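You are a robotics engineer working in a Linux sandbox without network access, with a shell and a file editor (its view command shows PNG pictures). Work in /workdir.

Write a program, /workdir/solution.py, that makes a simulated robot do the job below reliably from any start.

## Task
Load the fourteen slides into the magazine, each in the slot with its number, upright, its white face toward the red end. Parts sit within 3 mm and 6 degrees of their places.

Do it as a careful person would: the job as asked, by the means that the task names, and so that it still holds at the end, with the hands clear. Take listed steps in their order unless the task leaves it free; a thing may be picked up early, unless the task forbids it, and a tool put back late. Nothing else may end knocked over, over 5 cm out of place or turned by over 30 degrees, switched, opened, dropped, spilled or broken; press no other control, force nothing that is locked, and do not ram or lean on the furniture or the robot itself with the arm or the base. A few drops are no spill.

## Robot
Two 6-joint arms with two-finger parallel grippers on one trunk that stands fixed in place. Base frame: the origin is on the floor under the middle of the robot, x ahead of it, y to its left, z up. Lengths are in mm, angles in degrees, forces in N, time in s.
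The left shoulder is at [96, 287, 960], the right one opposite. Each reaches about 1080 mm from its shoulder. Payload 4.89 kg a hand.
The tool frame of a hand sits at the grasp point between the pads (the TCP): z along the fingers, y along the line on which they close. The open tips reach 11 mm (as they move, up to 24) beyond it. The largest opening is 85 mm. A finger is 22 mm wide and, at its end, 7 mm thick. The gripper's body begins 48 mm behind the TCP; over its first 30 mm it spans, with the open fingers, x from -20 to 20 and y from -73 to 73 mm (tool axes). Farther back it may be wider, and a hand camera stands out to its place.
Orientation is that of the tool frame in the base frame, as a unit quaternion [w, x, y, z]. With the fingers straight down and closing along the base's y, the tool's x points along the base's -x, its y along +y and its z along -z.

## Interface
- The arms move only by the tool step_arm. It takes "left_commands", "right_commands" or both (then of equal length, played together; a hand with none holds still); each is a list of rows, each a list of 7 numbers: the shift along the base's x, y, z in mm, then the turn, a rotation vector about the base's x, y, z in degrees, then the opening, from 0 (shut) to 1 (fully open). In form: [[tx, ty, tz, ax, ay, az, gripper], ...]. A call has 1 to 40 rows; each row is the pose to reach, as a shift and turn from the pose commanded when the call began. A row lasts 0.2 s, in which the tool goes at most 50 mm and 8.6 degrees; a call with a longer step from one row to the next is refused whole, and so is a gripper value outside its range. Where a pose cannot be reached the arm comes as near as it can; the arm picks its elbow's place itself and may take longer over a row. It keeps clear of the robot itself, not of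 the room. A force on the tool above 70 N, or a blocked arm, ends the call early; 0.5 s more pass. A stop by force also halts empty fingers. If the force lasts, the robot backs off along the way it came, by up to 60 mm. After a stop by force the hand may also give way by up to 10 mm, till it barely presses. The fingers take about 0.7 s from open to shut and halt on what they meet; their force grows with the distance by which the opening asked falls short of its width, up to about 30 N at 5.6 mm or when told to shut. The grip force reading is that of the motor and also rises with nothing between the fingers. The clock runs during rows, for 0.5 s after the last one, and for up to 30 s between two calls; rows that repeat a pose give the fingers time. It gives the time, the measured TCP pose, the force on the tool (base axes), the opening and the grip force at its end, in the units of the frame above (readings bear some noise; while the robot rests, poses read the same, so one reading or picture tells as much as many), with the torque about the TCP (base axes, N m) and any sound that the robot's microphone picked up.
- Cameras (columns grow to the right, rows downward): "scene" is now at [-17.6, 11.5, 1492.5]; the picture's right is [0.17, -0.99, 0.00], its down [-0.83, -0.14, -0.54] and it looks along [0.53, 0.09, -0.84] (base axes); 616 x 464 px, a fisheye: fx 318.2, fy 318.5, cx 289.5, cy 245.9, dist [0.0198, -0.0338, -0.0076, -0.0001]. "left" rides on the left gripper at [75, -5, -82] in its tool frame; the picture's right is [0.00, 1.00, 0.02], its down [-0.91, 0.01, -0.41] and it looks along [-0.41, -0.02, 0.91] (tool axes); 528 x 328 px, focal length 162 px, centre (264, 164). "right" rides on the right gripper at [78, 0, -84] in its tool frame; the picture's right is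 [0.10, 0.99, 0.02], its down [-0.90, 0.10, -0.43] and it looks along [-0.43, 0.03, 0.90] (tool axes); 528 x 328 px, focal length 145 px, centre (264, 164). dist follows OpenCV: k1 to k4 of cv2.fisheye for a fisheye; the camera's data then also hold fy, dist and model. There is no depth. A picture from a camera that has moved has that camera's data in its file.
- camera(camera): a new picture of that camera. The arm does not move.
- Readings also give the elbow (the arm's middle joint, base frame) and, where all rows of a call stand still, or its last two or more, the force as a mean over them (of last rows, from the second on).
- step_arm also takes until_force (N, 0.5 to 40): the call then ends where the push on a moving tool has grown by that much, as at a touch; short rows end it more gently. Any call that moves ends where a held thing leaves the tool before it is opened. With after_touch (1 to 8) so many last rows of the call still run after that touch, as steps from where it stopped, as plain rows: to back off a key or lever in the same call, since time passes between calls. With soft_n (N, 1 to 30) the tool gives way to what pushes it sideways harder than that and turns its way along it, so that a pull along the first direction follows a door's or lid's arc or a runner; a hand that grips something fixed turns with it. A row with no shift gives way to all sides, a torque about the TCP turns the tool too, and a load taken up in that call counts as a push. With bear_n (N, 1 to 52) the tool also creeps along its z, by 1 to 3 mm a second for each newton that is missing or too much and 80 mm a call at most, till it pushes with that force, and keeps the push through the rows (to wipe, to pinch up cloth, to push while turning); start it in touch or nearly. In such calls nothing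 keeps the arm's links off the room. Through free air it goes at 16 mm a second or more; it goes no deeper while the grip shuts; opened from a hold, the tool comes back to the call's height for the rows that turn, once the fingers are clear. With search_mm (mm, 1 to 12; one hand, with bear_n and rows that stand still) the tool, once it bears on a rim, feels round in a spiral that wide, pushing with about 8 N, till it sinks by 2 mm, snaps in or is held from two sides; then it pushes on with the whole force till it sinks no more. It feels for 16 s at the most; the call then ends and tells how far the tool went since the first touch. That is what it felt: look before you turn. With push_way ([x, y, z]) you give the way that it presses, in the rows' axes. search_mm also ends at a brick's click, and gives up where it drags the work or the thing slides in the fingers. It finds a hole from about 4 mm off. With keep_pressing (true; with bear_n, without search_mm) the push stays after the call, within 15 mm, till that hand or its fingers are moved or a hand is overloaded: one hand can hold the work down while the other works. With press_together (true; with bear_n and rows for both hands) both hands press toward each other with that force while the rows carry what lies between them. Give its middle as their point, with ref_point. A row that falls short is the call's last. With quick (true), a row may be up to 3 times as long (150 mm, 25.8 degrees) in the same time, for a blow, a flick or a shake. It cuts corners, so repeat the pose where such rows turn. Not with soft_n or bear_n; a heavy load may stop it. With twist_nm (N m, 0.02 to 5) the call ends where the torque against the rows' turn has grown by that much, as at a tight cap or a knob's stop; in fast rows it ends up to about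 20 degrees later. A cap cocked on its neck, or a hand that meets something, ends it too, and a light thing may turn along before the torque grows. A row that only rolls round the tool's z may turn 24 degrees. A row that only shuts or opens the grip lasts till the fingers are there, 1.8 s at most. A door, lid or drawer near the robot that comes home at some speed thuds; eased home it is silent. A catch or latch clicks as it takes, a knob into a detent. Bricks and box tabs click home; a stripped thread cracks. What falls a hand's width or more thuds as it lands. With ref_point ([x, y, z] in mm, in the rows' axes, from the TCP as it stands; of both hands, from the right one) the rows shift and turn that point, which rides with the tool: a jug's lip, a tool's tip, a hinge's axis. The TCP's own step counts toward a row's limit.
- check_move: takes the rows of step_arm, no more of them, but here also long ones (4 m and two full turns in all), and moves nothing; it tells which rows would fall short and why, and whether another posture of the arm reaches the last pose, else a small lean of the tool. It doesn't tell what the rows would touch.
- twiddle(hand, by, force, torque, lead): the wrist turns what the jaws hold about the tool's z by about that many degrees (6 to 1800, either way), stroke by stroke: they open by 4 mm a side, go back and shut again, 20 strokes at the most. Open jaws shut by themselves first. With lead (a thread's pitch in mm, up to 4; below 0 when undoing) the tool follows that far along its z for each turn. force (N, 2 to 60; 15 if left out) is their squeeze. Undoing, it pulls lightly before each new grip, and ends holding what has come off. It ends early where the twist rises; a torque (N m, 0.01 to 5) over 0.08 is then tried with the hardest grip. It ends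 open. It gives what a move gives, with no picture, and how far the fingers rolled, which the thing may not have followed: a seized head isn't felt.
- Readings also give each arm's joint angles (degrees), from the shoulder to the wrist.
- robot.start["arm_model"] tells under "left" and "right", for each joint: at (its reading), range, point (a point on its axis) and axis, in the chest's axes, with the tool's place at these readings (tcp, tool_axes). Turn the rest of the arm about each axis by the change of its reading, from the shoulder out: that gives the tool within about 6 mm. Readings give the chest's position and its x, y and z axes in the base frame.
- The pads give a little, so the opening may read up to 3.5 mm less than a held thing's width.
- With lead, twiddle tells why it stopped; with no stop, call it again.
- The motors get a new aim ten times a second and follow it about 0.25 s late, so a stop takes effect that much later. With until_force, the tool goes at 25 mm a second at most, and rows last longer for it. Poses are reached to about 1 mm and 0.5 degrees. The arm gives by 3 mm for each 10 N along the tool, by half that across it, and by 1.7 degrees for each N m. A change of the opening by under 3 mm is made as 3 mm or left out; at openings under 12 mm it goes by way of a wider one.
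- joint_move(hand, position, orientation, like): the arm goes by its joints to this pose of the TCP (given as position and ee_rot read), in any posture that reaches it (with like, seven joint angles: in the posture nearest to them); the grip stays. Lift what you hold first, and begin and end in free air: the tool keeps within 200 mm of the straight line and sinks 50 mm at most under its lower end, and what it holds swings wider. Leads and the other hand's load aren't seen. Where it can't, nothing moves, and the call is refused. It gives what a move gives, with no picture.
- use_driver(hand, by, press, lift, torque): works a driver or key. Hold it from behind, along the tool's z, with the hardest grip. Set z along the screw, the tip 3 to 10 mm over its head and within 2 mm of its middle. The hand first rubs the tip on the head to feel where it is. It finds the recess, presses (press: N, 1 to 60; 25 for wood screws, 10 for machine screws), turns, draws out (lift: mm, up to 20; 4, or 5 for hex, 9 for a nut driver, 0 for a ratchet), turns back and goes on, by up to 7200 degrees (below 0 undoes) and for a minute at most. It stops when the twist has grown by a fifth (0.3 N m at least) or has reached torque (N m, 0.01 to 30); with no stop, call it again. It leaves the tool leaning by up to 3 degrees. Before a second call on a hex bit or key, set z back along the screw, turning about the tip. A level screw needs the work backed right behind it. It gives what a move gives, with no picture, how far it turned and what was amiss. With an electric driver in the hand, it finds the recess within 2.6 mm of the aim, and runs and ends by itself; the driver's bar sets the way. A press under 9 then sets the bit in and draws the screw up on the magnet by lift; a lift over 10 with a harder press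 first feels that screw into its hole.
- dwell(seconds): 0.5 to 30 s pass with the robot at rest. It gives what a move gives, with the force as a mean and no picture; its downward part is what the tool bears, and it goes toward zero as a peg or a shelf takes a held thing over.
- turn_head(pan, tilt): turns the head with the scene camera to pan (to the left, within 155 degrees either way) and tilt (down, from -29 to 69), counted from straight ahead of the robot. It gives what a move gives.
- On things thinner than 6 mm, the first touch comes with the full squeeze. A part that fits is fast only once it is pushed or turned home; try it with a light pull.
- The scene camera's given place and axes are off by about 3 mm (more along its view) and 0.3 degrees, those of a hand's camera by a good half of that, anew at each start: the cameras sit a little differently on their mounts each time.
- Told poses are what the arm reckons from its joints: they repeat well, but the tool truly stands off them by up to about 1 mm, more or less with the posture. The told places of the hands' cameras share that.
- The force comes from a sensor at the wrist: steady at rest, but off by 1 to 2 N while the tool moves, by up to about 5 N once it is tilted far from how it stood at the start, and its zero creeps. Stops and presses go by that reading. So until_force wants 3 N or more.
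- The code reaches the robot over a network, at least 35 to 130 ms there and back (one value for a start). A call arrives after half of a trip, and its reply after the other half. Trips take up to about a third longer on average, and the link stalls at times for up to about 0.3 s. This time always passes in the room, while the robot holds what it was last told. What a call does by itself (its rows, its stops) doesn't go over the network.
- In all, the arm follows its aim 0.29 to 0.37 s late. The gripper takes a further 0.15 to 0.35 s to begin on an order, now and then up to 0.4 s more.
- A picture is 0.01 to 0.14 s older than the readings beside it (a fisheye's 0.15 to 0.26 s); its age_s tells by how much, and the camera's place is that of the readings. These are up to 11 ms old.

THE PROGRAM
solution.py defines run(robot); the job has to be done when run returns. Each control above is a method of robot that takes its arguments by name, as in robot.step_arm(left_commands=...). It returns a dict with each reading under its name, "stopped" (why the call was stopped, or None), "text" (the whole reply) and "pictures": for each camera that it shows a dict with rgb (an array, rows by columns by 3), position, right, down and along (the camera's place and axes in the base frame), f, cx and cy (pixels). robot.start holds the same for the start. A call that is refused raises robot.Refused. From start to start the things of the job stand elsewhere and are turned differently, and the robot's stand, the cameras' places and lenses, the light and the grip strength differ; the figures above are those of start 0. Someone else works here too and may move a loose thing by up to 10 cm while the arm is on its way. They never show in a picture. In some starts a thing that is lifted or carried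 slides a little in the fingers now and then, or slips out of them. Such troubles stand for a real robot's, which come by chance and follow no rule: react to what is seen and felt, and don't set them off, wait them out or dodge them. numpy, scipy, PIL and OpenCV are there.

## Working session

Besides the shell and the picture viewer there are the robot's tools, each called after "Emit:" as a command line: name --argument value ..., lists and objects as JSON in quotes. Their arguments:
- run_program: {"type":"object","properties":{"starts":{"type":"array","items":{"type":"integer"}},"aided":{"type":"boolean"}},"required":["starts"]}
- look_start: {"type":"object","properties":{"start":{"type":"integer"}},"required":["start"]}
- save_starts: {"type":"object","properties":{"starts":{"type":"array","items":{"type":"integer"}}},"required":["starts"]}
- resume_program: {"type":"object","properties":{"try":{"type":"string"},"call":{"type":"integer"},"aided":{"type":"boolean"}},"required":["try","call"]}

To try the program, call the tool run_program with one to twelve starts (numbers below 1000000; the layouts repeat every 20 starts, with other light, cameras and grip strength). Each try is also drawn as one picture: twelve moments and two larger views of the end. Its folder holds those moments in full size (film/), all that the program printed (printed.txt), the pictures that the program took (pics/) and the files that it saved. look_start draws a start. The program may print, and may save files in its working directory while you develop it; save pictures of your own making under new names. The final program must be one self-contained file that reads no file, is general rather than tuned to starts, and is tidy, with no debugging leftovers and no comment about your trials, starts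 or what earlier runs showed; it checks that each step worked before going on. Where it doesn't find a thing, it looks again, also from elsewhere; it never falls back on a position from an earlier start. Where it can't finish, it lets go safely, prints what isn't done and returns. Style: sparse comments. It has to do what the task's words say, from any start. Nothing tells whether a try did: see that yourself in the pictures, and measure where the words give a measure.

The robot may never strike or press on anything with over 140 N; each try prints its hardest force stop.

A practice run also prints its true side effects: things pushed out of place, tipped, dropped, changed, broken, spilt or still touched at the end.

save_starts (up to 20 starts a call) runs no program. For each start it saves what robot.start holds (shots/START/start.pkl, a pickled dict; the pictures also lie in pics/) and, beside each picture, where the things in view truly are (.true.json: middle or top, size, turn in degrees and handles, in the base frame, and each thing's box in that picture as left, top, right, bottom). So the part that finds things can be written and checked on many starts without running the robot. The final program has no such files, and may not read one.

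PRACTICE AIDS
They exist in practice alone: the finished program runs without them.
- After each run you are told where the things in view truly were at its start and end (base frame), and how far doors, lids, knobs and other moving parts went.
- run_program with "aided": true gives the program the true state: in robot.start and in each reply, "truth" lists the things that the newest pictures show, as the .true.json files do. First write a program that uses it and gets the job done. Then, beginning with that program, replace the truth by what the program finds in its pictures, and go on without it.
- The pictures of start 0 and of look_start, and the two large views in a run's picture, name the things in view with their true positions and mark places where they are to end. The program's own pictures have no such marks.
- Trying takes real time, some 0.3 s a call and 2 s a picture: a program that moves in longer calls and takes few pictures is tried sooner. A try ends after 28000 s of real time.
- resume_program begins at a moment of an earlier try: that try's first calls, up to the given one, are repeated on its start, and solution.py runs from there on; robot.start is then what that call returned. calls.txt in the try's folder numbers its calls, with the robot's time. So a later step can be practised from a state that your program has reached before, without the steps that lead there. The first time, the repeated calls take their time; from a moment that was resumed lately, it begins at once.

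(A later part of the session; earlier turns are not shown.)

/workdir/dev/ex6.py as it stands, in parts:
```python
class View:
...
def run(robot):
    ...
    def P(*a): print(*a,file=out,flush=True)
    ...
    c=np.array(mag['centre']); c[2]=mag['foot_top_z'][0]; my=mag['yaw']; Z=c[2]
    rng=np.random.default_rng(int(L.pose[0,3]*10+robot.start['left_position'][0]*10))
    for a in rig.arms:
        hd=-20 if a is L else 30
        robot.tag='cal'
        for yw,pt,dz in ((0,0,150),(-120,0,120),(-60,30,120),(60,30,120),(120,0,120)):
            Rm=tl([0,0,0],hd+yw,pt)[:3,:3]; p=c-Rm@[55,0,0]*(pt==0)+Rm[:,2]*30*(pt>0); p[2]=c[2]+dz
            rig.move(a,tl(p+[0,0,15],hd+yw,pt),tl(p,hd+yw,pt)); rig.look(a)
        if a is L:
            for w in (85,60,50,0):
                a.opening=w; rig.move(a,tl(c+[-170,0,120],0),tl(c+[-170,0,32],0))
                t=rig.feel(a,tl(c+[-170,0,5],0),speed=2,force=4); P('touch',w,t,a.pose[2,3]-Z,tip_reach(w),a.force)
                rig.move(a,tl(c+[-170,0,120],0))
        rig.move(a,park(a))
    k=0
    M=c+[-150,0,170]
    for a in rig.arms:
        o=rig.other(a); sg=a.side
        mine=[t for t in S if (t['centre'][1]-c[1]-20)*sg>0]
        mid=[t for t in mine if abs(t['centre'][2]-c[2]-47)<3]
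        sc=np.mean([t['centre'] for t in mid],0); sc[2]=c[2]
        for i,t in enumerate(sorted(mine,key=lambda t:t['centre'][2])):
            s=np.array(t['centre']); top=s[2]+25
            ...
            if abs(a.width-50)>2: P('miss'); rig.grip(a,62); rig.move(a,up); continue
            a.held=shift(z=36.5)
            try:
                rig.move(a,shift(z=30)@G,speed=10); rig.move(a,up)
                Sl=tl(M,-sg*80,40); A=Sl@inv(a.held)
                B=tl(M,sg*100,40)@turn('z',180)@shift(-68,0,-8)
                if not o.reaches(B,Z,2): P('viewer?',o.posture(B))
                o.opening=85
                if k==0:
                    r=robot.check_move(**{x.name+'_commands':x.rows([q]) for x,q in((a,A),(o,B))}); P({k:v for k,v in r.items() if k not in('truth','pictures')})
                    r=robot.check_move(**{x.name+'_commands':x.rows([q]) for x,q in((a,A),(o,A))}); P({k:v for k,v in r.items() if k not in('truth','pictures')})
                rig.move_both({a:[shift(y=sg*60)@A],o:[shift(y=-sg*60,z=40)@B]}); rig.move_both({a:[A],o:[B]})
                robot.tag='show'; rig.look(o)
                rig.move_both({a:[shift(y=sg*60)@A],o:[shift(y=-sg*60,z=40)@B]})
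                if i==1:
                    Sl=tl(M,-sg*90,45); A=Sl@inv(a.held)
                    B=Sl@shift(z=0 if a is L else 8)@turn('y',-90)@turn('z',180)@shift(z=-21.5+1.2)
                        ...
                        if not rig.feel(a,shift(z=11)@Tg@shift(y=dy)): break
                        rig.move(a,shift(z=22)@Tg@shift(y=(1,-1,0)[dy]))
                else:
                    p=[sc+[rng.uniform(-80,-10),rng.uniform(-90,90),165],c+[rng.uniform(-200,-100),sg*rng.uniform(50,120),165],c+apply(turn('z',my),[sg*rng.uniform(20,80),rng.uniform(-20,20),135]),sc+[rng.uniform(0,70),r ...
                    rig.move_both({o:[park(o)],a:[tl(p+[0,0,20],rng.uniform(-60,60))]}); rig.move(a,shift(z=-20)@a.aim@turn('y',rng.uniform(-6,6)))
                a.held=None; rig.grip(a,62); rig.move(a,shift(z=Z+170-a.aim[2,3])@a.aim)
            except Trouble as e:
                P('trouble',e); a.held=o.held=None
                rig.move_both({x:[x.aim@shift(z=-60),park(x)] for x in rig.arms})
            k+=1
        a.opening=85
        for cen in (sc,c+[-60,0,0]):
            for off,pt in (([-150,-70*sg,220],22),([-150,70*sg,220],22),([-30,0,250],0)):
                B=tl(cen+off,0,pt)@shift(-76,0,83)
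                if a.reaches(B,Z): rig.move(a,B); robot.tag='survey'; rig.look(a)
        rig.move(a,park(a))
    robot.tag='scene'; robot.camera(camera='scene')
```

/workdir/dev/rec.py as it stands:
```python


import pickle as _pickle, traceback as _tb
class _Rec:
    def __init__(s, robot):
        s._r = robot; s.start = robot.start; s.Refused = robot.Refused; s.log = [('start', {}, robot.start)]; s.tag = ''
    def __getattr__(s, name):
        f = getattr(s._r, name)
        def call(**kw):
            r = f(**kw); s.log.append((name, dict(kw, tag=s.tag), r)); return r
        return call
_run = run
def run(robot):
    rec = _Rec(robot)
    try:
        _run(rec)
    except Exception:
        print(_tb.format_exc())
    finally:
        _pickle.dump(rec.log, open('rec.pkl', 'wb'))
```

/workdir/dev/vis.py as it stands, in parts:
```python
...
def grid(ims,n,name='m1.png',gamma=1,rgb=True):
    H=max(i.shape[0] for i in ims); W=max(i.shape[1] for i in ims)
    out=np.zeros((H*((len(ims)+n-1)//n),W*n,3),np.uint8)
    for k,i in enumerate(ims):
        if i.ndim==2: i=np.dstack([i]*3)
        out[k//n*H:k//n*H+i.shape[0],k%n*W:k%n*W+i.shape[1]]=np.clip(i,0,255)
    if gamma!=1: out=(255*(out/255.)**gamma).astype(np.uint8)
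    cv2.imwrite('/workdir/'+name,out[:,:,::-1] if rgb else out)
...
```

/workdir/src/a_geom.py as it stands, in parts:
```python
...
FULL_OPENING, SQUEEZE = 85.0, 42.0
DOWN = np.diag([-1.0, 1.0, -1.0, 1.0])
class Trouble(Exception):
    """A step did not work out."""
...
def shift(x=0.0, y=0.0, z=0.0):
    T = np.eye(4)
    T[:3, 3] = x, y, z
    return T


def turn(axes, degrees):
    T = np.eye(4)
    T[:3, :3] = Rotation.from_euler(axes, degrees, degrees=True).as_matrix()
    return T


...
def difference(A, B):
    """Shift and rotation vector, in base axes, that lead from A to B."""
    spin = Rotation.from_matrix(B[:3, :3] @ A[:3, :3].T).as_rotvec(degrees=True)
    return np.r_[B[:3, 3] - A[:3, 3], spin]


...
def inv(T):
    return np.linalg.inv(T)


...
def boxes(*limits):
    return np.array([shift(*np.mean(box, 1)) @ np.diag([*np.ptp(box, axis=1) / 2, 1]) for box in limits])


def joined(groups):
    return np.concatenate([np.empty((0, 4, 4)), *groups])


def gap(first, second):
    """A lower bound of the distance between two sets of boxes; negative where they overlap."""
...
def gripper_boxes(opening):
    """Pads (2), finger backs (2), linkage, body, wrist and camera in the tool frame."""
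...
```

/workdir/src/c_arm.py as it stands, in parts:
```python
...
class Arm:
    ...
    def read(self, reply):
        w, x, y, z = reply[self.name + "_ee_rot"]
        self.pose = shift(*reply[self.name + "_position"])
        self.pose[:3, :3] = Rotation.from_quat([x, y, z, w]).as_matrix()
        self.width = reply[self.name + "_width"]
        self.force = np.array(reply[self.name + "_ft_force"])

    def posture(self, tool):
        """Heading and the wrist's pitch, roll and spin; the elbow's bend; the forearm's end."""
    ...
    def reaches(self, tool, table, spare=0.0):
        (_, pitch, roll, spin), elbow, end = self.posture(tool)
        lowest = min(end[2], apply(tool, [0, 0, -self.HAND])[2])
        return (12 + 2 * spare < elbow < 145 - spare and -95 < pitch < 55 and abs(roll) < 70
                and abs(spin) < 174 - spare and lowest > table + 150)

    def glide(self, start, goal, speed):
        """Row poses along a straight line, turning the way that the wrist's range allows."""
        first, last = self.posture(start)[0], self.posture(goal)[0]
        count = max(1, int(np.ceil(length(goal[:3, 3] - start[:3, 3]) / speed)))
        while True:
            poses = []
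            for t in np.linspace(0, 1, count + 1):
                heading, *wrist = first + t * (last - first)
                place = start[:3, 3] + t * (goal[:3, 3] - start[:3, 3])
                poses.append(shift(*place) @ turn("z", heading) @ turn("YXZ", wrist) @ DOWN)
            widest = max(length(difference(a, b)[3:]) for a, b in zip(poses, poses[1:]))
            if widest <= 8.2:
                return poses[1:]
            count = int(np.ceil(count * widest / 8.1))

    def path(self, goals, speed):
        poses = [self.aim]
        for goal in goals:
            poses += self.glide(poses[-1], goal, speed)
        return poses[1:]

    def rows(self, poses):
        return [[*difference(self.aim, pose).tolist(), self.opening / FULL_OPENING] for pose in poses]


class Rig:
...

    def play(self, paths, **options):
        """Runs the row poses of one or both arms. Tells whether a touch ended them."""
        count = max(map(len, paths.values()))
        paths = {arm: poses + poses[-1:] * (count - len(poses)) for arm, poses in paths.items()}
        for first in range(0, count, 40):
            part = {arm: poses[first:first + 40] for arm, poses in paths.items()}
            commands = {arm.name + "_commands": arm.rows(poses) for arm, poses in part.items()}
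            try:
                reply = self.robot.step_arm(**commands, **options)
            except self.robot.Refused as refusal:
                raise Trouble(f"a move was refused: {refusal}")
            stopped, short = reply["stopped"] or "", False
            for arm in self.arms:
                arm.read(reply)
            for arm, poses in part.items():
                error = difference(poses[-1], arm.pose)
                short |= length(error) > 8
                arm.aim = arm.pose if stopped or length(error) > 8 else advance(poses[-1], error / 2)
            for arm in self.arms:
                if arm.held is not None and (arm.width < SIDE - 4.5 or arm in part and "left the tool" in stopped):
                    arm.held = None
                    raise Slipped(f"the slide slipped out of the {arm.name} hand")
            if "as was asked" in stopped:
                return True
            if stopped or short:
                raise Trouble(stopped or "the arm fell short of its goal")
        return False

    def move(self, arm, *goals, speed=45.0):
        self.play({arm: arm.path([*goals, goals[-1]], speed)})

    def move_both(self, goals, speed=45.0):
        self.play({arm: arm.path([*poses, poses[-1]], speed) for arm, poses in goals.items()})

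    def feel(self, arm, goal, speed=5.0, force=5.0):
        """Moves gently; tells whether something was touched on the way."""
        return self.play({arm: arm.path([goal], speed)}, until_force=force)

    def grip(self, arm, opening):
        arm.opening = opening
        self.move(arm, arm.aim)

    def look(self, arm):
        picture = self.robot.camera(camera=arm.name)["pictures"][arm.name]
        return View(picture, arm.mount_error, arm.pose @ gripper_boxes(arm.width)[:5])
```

```bash
cd /workdir && cat dev/vis.py dev/geo1.py dev/t2.py; for s in 25 26 29 44; do echo == $s; cut -c1-400 runs/008_start$s/notes.txt; done
```

```text
import pickle,cv2,numpy as np
def z(im,x,y,w,h,k): return cv2.resize(im[y:y+h,x:x+w],None,fx=k,fy=k,interpolation=cv2.INTER_CUBIC)
def grid(ims,n,name='m1.png',gamma=1,rgb=True):
    H=max(i.shape[0] for i in ims); W=max(i.shape[1] for i in ims)
    out=np.zeros((H*((len(ims)+n-1)//n),W*n,3),np.uint8)
    for k,i in enumerate(ims):
        if i.ndim==2: i=np.dstack([i]*3)
        out[k//n*H:k//n*H+i.shape[0],k%n*W:k%n*W+i.shape[1]]=np.clip(i,0,255)
    if gamma!=1: out=(255*(out/255.)**gamma).astype(np.uint8)
    cv2.imwrite('/workdir/'+name,out[:,:,::-1] if rgb else out)
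def proj(p,X):
    d=np.asarray(X,float)-p['position']; zc=d@p['along']
    return np.stack([p['cx']+p['f']*(d@p['right'])/zc,p['cy']+p['f']*(d@p['down'])/zc],-1)
def ortho(p,o,u,v,ur,vr,res):
    U,V=np.meshgrid(np.arange(ur[0],ur[1],res),np.arange(vr[0],vr[1],res))
    q=proj(p,o+U[...,None]*u+V[...,None]*v).astype(np.float32)
    return cv2.remap(p['rgb'],q[...,0],q[...,1],cv2.INTER_CUBIC)
def ticks(im,ur,vr,res,step=10):
    im=im.copy()
    for u in np.arange(np.ceil(ur[0]/step)*step,ur[1],step):
        x=int(round((u-ur[0])/res)); cv2.putText(im,'%d'%u,(x-8,10),0,.35,(255,255,0),1)
        for v in np.arange(np.ceil(vr[0]/step)*step,vr[1],step):
            y=int(round((v-vr[0])/res)); cv2.drawMarker(im,(x,y),(0,255,255),0,5,1)
    for v in np.arange(np.ceil(vr[0]/step)*step,vr[1],step):
        y=int(round((v-vr[0])/res)); cv2.putText(im,'%d'%v,(0,y+4),0,.35,(255,255,0),1)
    return im
import sys; sys.path.insert(0,'/workdir/dev')
from vis import *
from lib0 import *
from scipy.optimize import least_squares
class V:
    def __init__(s,p):
        s.p=p; s.rgb=p['rgb'].astype(np.float32); s.c0=np.array(p['position'],float)
        M=np.array([p['right'],p['down'],p['along']]).T; u,_,vt=np.linalg.svd(M); s.R0=u@vt; s.f=p['f']; s.k=np.array([p['cx'],p['cy']])-0.5
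        s.set(np.zeros(8))
    def set(s,e):
        s.c=s.c0+s.R0@e[:3]; s.R=s.R0@Rot.from_rotvec(e[3:6],degrees=True).as_matrix(); s.ff=s.f*(1+e[6]/100); s.k1=e[7]/100
    def pr(s,X):
        d=(X-s.c)@s.R; q=d[...,:2]/np.maximum(d[...,2:],1); return s.k+s.ff*q*(1+s.k1*(q**2).sum(-1,keepdims=True))
def hidden(c,X,boxes):
    h=np.zeros(len(X),bool)
    for lo,hi in boxes:
        d=c-X; d=np.where(abs(d)<1e-9,1e-9,d)
        t1=(np.array(lo)-X)/d; t2=(np.array(hi)-X)/d
        a=np.minimum(t1,t2).max(1); b=np.maximum(t1,t2).min(1)
        h|=(b>np.maximum(a,0)+1e-3)&(a<1)
    return h
def measure(v,A,B,reach):
    a,b=v.pr(A),v.pr(B); t=b-a; L=np.linalg.norm(t,axis=1); n=np.stack([-t[:,1],t[:,0]],1)/np.maximum(L,1e-6)[:,None]
    o=np.arange(-reach-1,reach+1.01,.25); w=np.linspace(.05,.95,10)
    q=(a[:,None,None]+t[:,None,None]*w[None,:,None,None]+n[:,None,None]*o[None,None,:,None]).astype(np.float32)
    pr=cv2.remap(v.rgb,q[...,0].reshape(len(A),-1),q[...,1].reshape(len(A),-1),cv2.INTER_CUBIC).reshape(len(A),10,len(o),3).mean(1)
    g=np.linalg.norm(pr[:,6:]-pr[:,:-6],axis=2); oo=o[3:-3]
    pk=(g[:,1:-1]>=g[:,2:])&(g[:,1:-1]>g[:,:-2])
    sc=g[:,1:-1]*pk*np.exp(-.5*(oo[1:-1]/reach)**2); i=sc.argmax(1)+1; r=np.arange(len(A))
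    d=oo[i]+.25*.5*(g[r,i-1]-g[r,i+1])/np.minimum(g[r,i-1]-2*g[r,i]+g[r,i+1],-1e-6)
    ok=(sc.max(1)>12)&(q[...,0].min((1,2))>1)&(q[...,1].min((1,2))>1)&(q[...,0].max((1,2))<526)&(q[...,1].max((1,2))<185)&(L>2)
    return v.pr((A+B)/2)+n*d[:,None],n,ok
D0=dict(ph=5,l0=-84,l1=84,ly=-43.5,r0=-96,r1=-90,ry=29,rh=32.5,wy=29,wh=28,sz0=10,sz1=24,sx=84,px=97,py=44)
def model(D):
    E=[]
    def e(n,a,b,k):
        a,b=np.array(a,float),np.array(b,float)
        for i in range(k): E.append((n,a+(b-a)*i/k,a+(b-a)*(i+1)/k))
    for s in (-1,1):
        e('px%d'%s,[s*D['px'],-41,D['ph']],[s*D['px'],41,D['ph']],8)
        e('ry%d'%s,[D['r0']+1,s*D['ry'],D['rh']],[D['r1']-1,s*D['ry'],D['rh']],1)
        e('rv%d'%s,[D['r0'],s*D['ry'],8],[D['r0'],s*D['ry'],30],2)
        e('sx%d'%s,[s*D['sx'],-D['wy'],12],[s*D['sx'],-D['wy'],22],1)
        e('py-1',[s*86,-D['py'],D['ph']],[s*95,-D['py'],D['ph']],1)
        e('bx',[s*D['px'],-41,0],[s*D['px'],41,0],8)
        e('by',[-94,s*D['py'],0],[94,s*D['py'],0],16)
    e('py1',[-94,D['py'],D['ph']],[94,D['py'],D['ph']],16)
    e('ly',[-82,D['ly'],D['ph']],[82,D['ly'],D['ph']],16)
    for k in('l0','l1'): e(k,[D[k],-42,D['ph']],[D[k],-31,D['ph']],2)
    e('r0',[D['r0'],-27,D['rh']],[D['r0'],27,D['rh']],6)
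    e('r0b',[D['r0'],-27,D['ph']],[D['r0'],27,D['ph']],6)
    e('r1',[D['r1'],-27,D['rh']],[D['r1'],27,D['rh']],6)
    e('w',[-85,D['wy'],D['wh']],[85,D['wy'],D['wh']],16)
    for k in('sz0','sz1'): e(k,[-82,-D['wy'],D[k]],[82,-D['wy'],D[k]],16)
    return np.array([x[0] for x in E]),np.array([x[1] for x in E]),np.array([x[2] for x in E])
def vis(N,A,B,c):
    bx=[([-96.8,-43.8,0],[96.8,43.8,4]),([-90,-28,0],[88,28,27]),([-90,-26,0],[86,26,30]),([-95,-28,0],[-91,28,31])]
    ok=~hidden(c,A,bx)&~hidden(c,B,bx)
    M=(A+B)/2; d=c-M; d/=np.linalg.norm(d,axis=1)[:,None]
    for i,n in enumerate(N):
        if n[0]=='s': ok[i]&=d[i,1]<-.4
        if n=='bx': ok[i]&=d[i,0]*np.sign(M[i,0])>.45
        if n=='by': ok[i]&=d[i,1]*np.sign(M[i,1])>.45
        if n[:2]=='px': t=d[i,0]*np.sign(M[i,0]); ok[i]&=(t<0.03)|(t>.55)
        if n[:2] in('py','w','ry'): t=d[i,1]*np.sign(M[i,1]); ok[i]&=(t<0.0)
        if n[:2]=='rv' or n=='r0b': ok[i]&=d[i,0]<-.2
        if n[:2]=='rv': ok[i]&=d[i,1]*np.sign(M[i,1])<0
        if n=='r0': ok[i]&=(d[i,0]>0)|(d[i,0]<-.2)
    return ok
def fit(sets,free,ce=8):
    D=dict(D0); X=np.r_[[D[k] for k in free],np.concatenate([np.r_[s['m'],np.zeros(8)] for s in sets])]; nf=len(free)
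    for reach in (5,3,2,1.5):
        N,A,B=model({**D,**dict(zip(free,X))}); obs=[]
        for j,s in enumerate(sets):
            x=X[nf+12*j:nf+12*j+12]; R=Rz(x[3])
            for v in s['v']:
                v.set(x[4:]); q,n,ok=measure(v,A@R.T+x[:3],B@R.T+x[:3],reach); ok&=vis(N,A,B,(v.c-x[:3])@R); obs.append((j,v,q[ok],n[ok],ok))
        def res(X):
            N,A,B=model({**D,**dict(zip(free,X))}); M=(A+B)/2; out=[]
            for j,v,q,n,ok in obs:
                x=X[nf+12*j:nf+12*j+12]; v.set(x[4:]); out.append(((v.pr(M[ok]@Rz(x[3]).T+x[:3])-q)*n).sum(1))
            for j in range(len(sets)): out.append(X[nf+12*j+4:nf+12*j+12]*np.array([.1,.1,.1,.5,.5,.5,.1 if ce>6 else 100,.1 if ce>7 else 100]))
            out.append((X[:nf]-[D0[k] for k in free])*(.1 if reach<5 else 5))
            return np.concatenate(out)
        X=least_squares(res,X,loss='soft_l1',f_scale=.3,max_nfev=15).x
    r=res(X); print('mad',np.median(abs(r)),len(r)); print({k:round(x,2) for k,x in zip(free,X.tolist())})
    for j,s in enumerate(sets): x=X[nf+12*j:nf+12*j+12]; print(s['n'],np.round(x[:4]-s['m'],2),np.round(x[4:],2))
    return X,obs
if __name__=='__main__':
    np.set_printoptions(suppress=True,linewidth=150)
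    sets=[]
    for f,tag,cam in [('003_start2','mag','right')]+[(f'006_start{s}','cal','left') for s in (1,4,5,6,7,9)]:
        L=[p for p in pickle.load(open(f'runs/{f}/log.pkl','rb')) if p['tag']==tag and p['cam']==cam]
        m=[t for p in L for t in p['truth'] if t['name']=='slide magazine'][0]
        sets.append(dict(n=f,v=[V(p) for p in L],m=np.array([*m['centre'][:2],m['foot_top_z'][0],m['yaw']])))
    free=[k for k in D0 if k not in('px',)]
    fit(sets,list(D0),8)
    X,obs=fit(sets,list(D0),6)
    pickle.dump(X[len(D0):].reshape(-1,12),open('dev/cal0.pkl','wb'))
from geo1 import *
import json
def fish(p,X):
    d=X-p['position']; x,y,w=d@p['right'],d@p['down'],d@p['along']; r=np.hypot(x,y); t=np.arctan2(r,w); k=p['dist']
    td=t*(1+k[0]*t**2+k[1]*t**4+k[2]*t**6+k[3]*t**8)/r
    return np.stack([p['cx']+p['f']*x*td,p['cy']+p['fy']*y*td],-1)
ims=[]
for s in (0,21,2,43,4,5,6,27,28,9,48,40):
    d=pickle.load(open(f'shots/{s}/start.pkl','rb')); p=d['pictures']['scene']
    m=[t for t in json.load(open(f'shots/{s}/pics/000_scene.true.json'))['things'] if t['name']=='slide magazine'][0]
    Y,X=np.meshgrid(np.arange(900,-700,-4.),np.arange(1300,200,-4.))
    q=fish(p,np.dstack([X,Y,X*0+m['foot_top_z'][0]])).astype(np.float32)
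    im=cv2.remap(p['rgb'],q[...,0],q[...,1],cv2.INTER_CUBIC)
    for x in range(400,1300,200):
        for y in range(-600,900,200): cv2.drawMarker(im,((900-y)//4,(1300-x)//4),(255,255,0) if y==0 else (0,255,255),0,5,1)
    ims.append(im)
grid(ims,4,gamma=.8)
== 25
touch 85 True 11.200000000000045 11.039081077550897 [ 0.4 -0.4  0.8]
touch 60 True 18.799999999999955 19.343086194735115 [ 0.4 -0.1  0.4]
touch 50 True 21.100000000000023 21.498714937837526 [ 0.3 -0.4  1. ]
touch 0 True 24.0 24.939551280283197 [ 0.5 -0.6  0.8]
{'stopped': None, 'text': 'every row is in reach', 'every row is in reach': ''}
{'stopped': None, 'text': 'left hand would fall short: row 1 (row 1: the arm would meet the other arm; short by 35.0 mm and 9.0 degrees; another posture of the arm reaches the last pose)\nright hand would fall short: row 1 (row 1: the arm would meet the other arm; short by 66.0 mm and 10.0 degrees; another posture of the arm reaches the last pose)', 'left hand would fall short': 'row 1 (row 1: the
trouble stopped in row 15 (right hand): the force on the tool passed its limit at 108 N (the readings are from after the stop) (hand on the other arm); the commanded pose is now the measured one
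== 26
touch 85 True 11.5 11.039081077550897 [0.3 0.5 0.7]
touch 60 True 19.5 19.343086194735115 [-0.1  0.9  1.1]
touch 50 True 21.5 21.498714937837526 [0.3 0.4 0.3]
touch 0 True 24.5 24.939551280283197 [ 0.3 -0.1  0.9]
skip {'name': 'mounted slide', 'centre': [655.0, 342.0, 770.0], 'size': [50.0, 3.0, 50.0], 'yaw': -89.0, 'tilt': 0, 'foot_top_z': [745.0, 795.0]}
{'stopped': None, 'text': 'every row is in reach', 'every row is in reach': ''}
{'stopped': None, 'text': 'left hand would fall short: row 1 (row 1: the arm would meet the other arm; short by 25.0 mm and 10.0 degrees; another posture of the arm reaches the last pose)\nright hand would fall short: row 1 (row 1: the arm would meet the other arm; short by 63.0 mm and 10.0 degrees; another posture of the arm reaches the last pose)', 'left hand would fall short': 'row 1 (row 1: th
trouble stopped in row 14 (right hand): the force on the tool passed its limit at 76 N (the readings are from after the stop) (hand on the other arm); the commanded pose is now the measured one
== 29
touch 85 True 11.200000000000045 11.039081077550897 [ 0.4 -0.3  1. ]
touch 60 True 19.0 19.343086194735115 [0.2 0.6 1.4]
touch 50 True 21.0 21.498714937837526 [0.4 0.4 0.6]
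touch 0 True 24.100000000000023 24.939551280283197 [ 0.1 -0.1  0.8]
{'stopped': None, 'text': 'every row is in reach', 'every row is in reach': ''}
{'stopped': None, 'text': 'left hand would fall short: row 1 (row 1: the arm would meet the other arm; short by 20.0 mm and 6.0 degrees; another posture of the arm reaches the last pose)\nright hand would fall short: row 1 (row 1: the arm would meet the other arm; short by 56.0 mm and 10.0 degrees; another posture of the arm reaches the last pose)', 'left hand would fall short': 'row 1 (row 1: the
trouble stopped in row 15 (right hand): the force on the tool passed its limit at 72 N (the readings are from after the stop) (hand on the other arm); the commanded pose is now the measured one
== 44
touch 85 True 10.899999999999977 11.039081077550897 [0.4 0.5 1.5]
touch 60 True 18.899999999999977 19.343086194735115 [ 0.  -0.2  1.8]
touch 50 True 21.100000000000023 21.498714937837526 [0.5 0.1 1.1]
touch 0 True 24.200000000000045 24.939551280283197 [-0.2 -0.3  1. ]
{'stopped': None, 'text': 'every row is in reach', 'every row is in reach': ''}
{'stopped': None, 'text': 'left hand would fall short: row 1 (row 1: the arm would meet the other arm; short by 16.0 mm and 6.0 degrees; another posture of the arm reaches the last pose)\nright hand would fall short: row 1 (row 1: the arm would meet the other arm; short by 62.0 mm and 10.0 degrees; another posture of the arm reaches the last pose)', 'left hand would fall short': 'row 1 (row 1: the
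trouble the arm fell short of its goal
```

```bash
cd /workdir && cat > dev/data.py <<'E'
import pickle,glob,sys
sys.path.insert(0,'/workdir/dev')
from vis import *
def pics(run):
    import os
    f=f'/workdir/runs/{run}/log.pkl'
    if os.path.exists(f): return pickle.load(open(f,'rb'))
    out=[]; rd=None
    for i,(n,k,r) in enumerate(pickle.load(open(f'/workdir/runs/{run}/rec.pkl','rb'))):
        if 'left_position' in r: rd=r
        if n=='camera':
            p=dict(r['pictures'][k['camera']]); p.update(tag=k['tag'],cam=k['camera'],truth=r.get('truth'),read=rd,call=i); out.append(p)
    return out
E
python -c "
from dev.data import *
L=pics('006_start4')
from collections import Counter
print(Counter((p['tag'],p['cam']) for p in L)); print(L[5].keys(), L[5]['read'].keys())
S=[p for p in L if p['tag']=='survey']
H=[p for p in L if p['tag']=='hover']; P=[p for p in L if p['tag']=='pre']; Q=[p for p in L if p['tag']=='post']
grid([p['rgb'] for p in S[:6]+[H[0],H[3],H[8],P[3],P[12],Q[13]]],3)
"
```

```text
Counter({('hover', 'left'): 7, ('pre', 'left'): 7, ('post', 'left'): 7, ('hover', 'right'): 7, ('pre', 'right'): 7, ('post', 'right'): 7, ('cal', 'left'): 4, ('cal', 'right'): 4, ('survey', 'left'): 3, ('survey', 'right'): 3, ('scene', 'scene'): 1, ('end', 'scene'): 1})
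dict_keys(['position', 'right', 'down', 'along', 'f', 'cx', 'cy', 'age_s', 'rgb', 'tag', 'cam', 'truth', 'read']) dict_keys(['stopped', 'clock', 'left_position', 'left_ee_rot', 'left_ft_force', 'left_ft_torque', 'left_width', 'left_grip_force', 'left_joint angles', 'left_elbow', 'right_position', 'right_ee_rot', 'right_ft_force', 'right_ft_torque', 'right_width', 'right_grip_force', 'right_joint angles', 'right_elbow', "left joints allow a turn about the tool's z of", 'chest position', 'chest axes', 'head pan, tilt'])
```

View /workdir/m1.png

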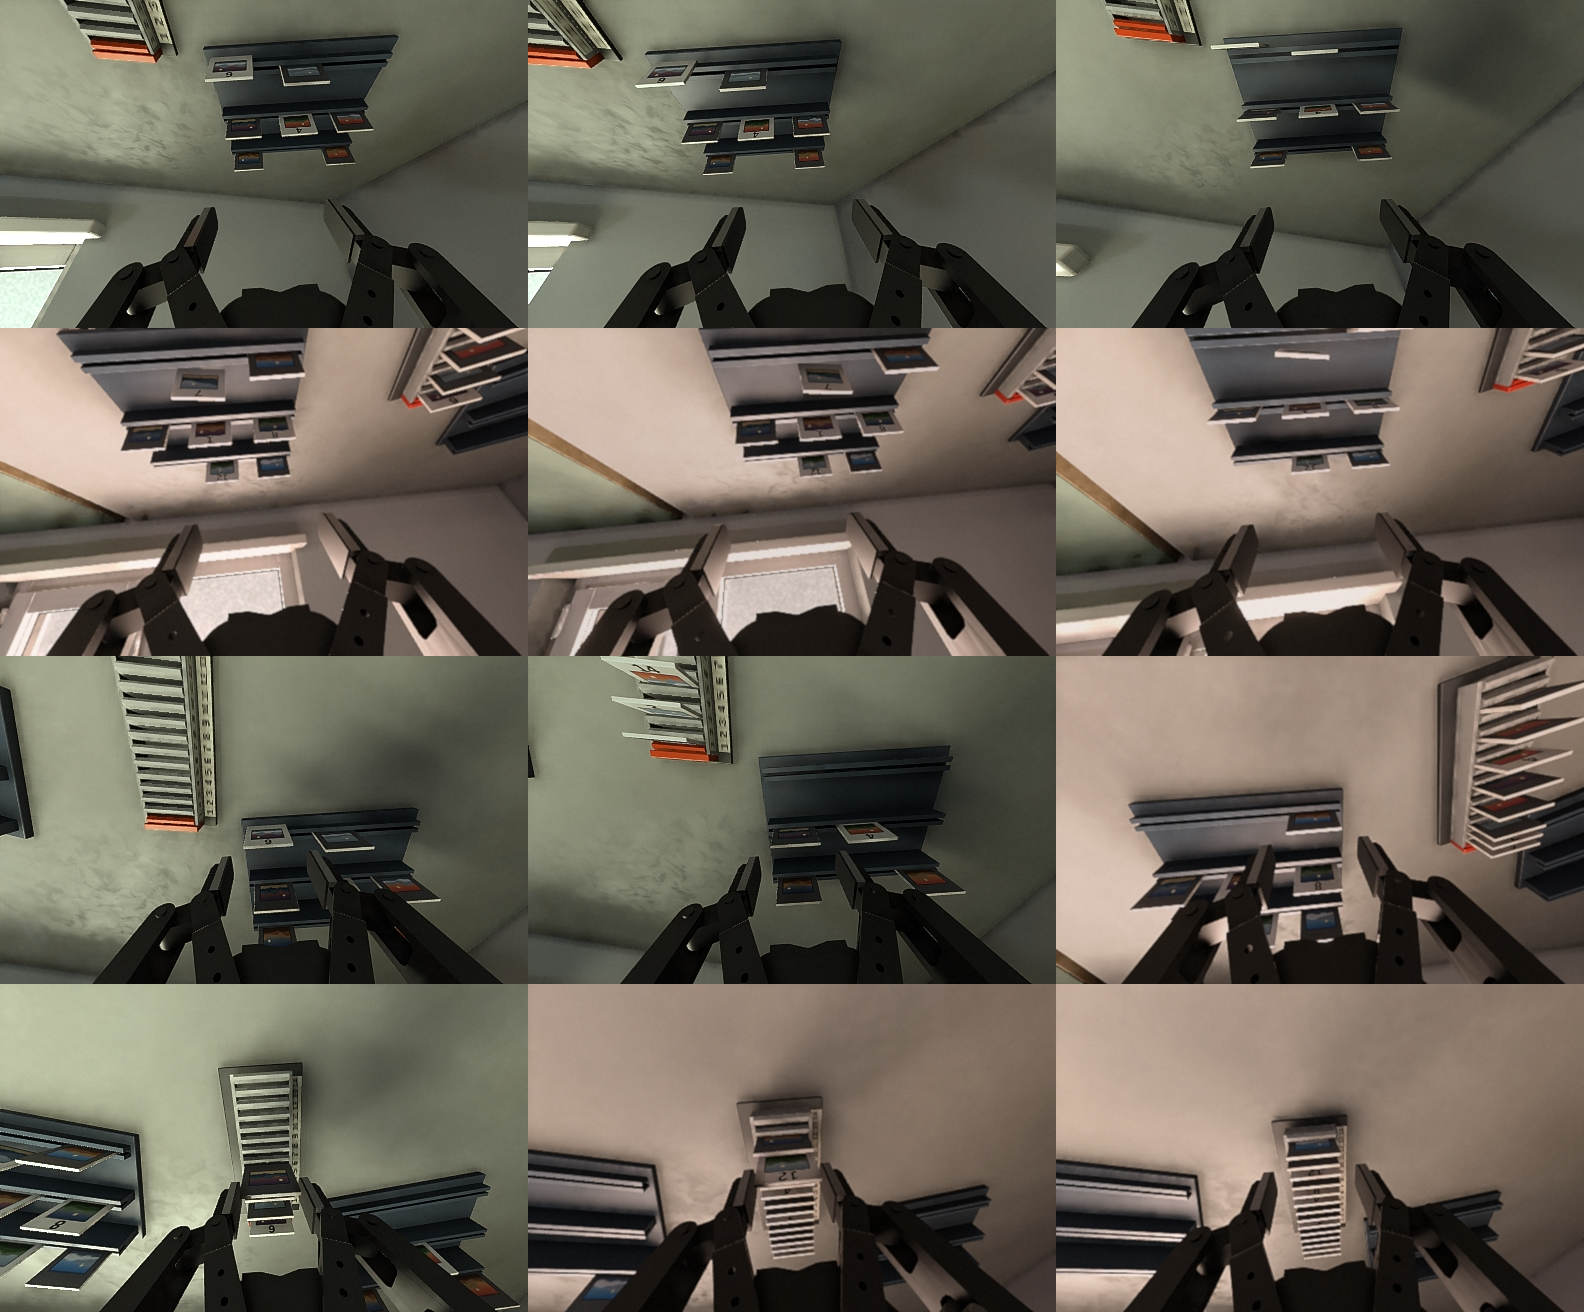

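```bash
cd /workdir && python - <<'E'
s=open('src/c_arm.py').read()
s=s.replace('''    def glide(self''','''    def solids(self, tool):
        """Boxes round the gripper, the wrist's links and what is held."""
        (heading, pitch, _, _), _, end = self.posture(tool)
        inward = -self.side * self.OFFSET
        links = boxes([(-45, 45), (self.side * 55, inward), (-45, 45)],
                      [(-58, self.WRIST), (inward - 45, inward + 45), (-45, 45)])
        return joined([tool @ gripper_boxes(self.width if self.held is not None else self.opening),
                       shift(*end) @ turn("ZY", [heading, pitch]) @ links])

    def glide(self''').replace("the gripper, the wrist's links and what is held.","the gripper and the wrist's links.")
s=s.replace('''        for first in range(0, count, 40):''','''        self.keep_apart(paths, count)
        for first in range(0, count, 40):''')
s=s.replace('''    def play(self''','''    def keep_apart(self, paths, count):
        least = min(1.0, gap(*[arm.solids(arm.aim) for arm in self.arms]) - 0.5)
        for row in range(count):
            if gap(*[arm.solids(paths[arm][row] if arm in paths else arm.aim) for arm in self.arms]) < least:
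                raise Trouble("the arms would meet")

    def play(self''')
open('src/c_arm.py','w').write(s)
s=open('dev/ex6.py').read()
a=s.index("        if a is L:\n            for w"); b=s.index("        rig.move(a,park(a))\n    k=0")
s=s[:a]+s[b:]
a=s.index("                if k==0:"); b=s.index("                if i<3:")
s=s[:a]+'''                W=lambda x,T:shift(y=x.side*130)@T
                rig.move_both({a:[W(a,A)],o:[W(o,B)]}); rig.move_both({a:[A],o:[B]})
                robot.tag='show'; rig.look(o)
                rig.move_both({a:[W(a,A)],o:[W(o,B)]})
                if i==1:
                    Sl=tl(M,-sg*90,45); A=Sl@inv(a.held)
                    B=Sl@shift(z=0 if a is L else 8)@turn('y',90)@turn('z',90 if a is L else 180)@shift(z=-21.5+1.2)
                    if not o.reaches(B,Z,2): B=B@turn('z',180)
                    o.opening=62
                    P('B',B[:3,2],o.posture(B),gap(a.solids(A),o.solids(B)))
                    rig.move_both({a:[W(a,A)],o:[W(o,B@shift(z=-50))]}); rig.move_both({a:[A],o:[B@shift(z=-50)]}); robot.tag='take'; rig.look(o)
                    r=robot.check_move(**{o.name+'_commands':o.rows([B])}); P(r['text'])
                    P('feel',rig.feel(o,B),difference(B,o.pose)); rig.grip(o,SQUEEZE); P('both',o.width,a.width,o.force,a.force)
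                    a.held=None; rig.grip(a,62); o.held=inv(B)@Sl; rig.move(a,A@shift(z=-45),speed=15); robot.tag='take2'; rig.look(a); robot.tag='flatheld'; rig.look(o)
                    P('feel',rig.feel(a,A),difference(A,a.pose)); rig.grip(a,SQUEEZE); P('both',o.width,a.width,o.force,a.force)
                    o.held=None; rig.grip(o,62); a.held=shift(z=36.5); rig.move(o,B@shift(z=-50),speed=15)
                    rig.move_both({a:[W(a,A)],o:[W(o,o.aim)]})
'''+s[b:]
s=s.replace("rig.move_both({x:[x.aim@shift(z=-60),park(x)] for x in rig.arms})","rig.move_both({x:[x.aim@shift(z=-40),shift(y=x.side*100)@x.aim@shift(z=-40),park(x)] for x in rig.arms})")
open('dev/ex6.py','w').write(s)
E
cat src/a_geom.py src/c_arm.py dev/ex6.py dev/rec.py > solution.py
python - <<'E'
import sys; sys.path.insert(0,'/workdir')
from solution import *
import pickle
np.set_printoptions(suppress=True,precision=2)
st=pickle.load(open('/workdir/shots/25/start.pkl','rb'))
L,R=Arm('left',st),Arm('right',st)
def tl(p,yaw,pitch=0): return shift(*p)@turn('ZY',[yaw,-pitch])@DOWN
M=np.array([500,100,910.])
for a,o in((L,R),(R,L)):
    sg=a.side; a.opening=50;o.opening=62
    Sl=tl(M,-sg*90,45); A=Sl@shift(z=-36.5)
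    for nm,B in (('old',Sl@turn('y',-90)@turn('z',180)@shift(z=-20.3)),('new',Sl@shift(z=0 if a is L else 8)@turn('y',90)@turn('z',90 if a is L else 180)@shift(z=-20.3))):
        print(nm,A[:3,2],B[:3,2],o.posture(B)[:2],o.reaches(B,740),o.reaches(B@turn('z',180),740),gap(a.solids(A),o.solids(B)))
E
```

```text
old [ 0.   -0.71 -0.71] [ 0.   -0.71  0.71] (array([ 48.77, 143.05, -27.78, -31.79]), np.float64(0.0)) False False 4.001285062162506
new [ 0.   -0.71 -0.71] [-0.    0.71 -0.71] (array([ 23.21, -21.51,  40.53, 148.77]), np.float64(112.61979891722689)) True True 12.001285062162516
old [ 0.    0.71 -0.71] [0.   0.71 0.71] (array([-37.43, 148.71,  34.16,  42.73]), np.float64(41.33722628792934)) False False 4.001285062162509
new [ 0.    0.71 -0.71] [-0.   -0.71 -0.71] (array([  0.66,   0.66, -45.  , -90.93]), np.float64(127.43844090297922)) True True 12.001285062162502
```

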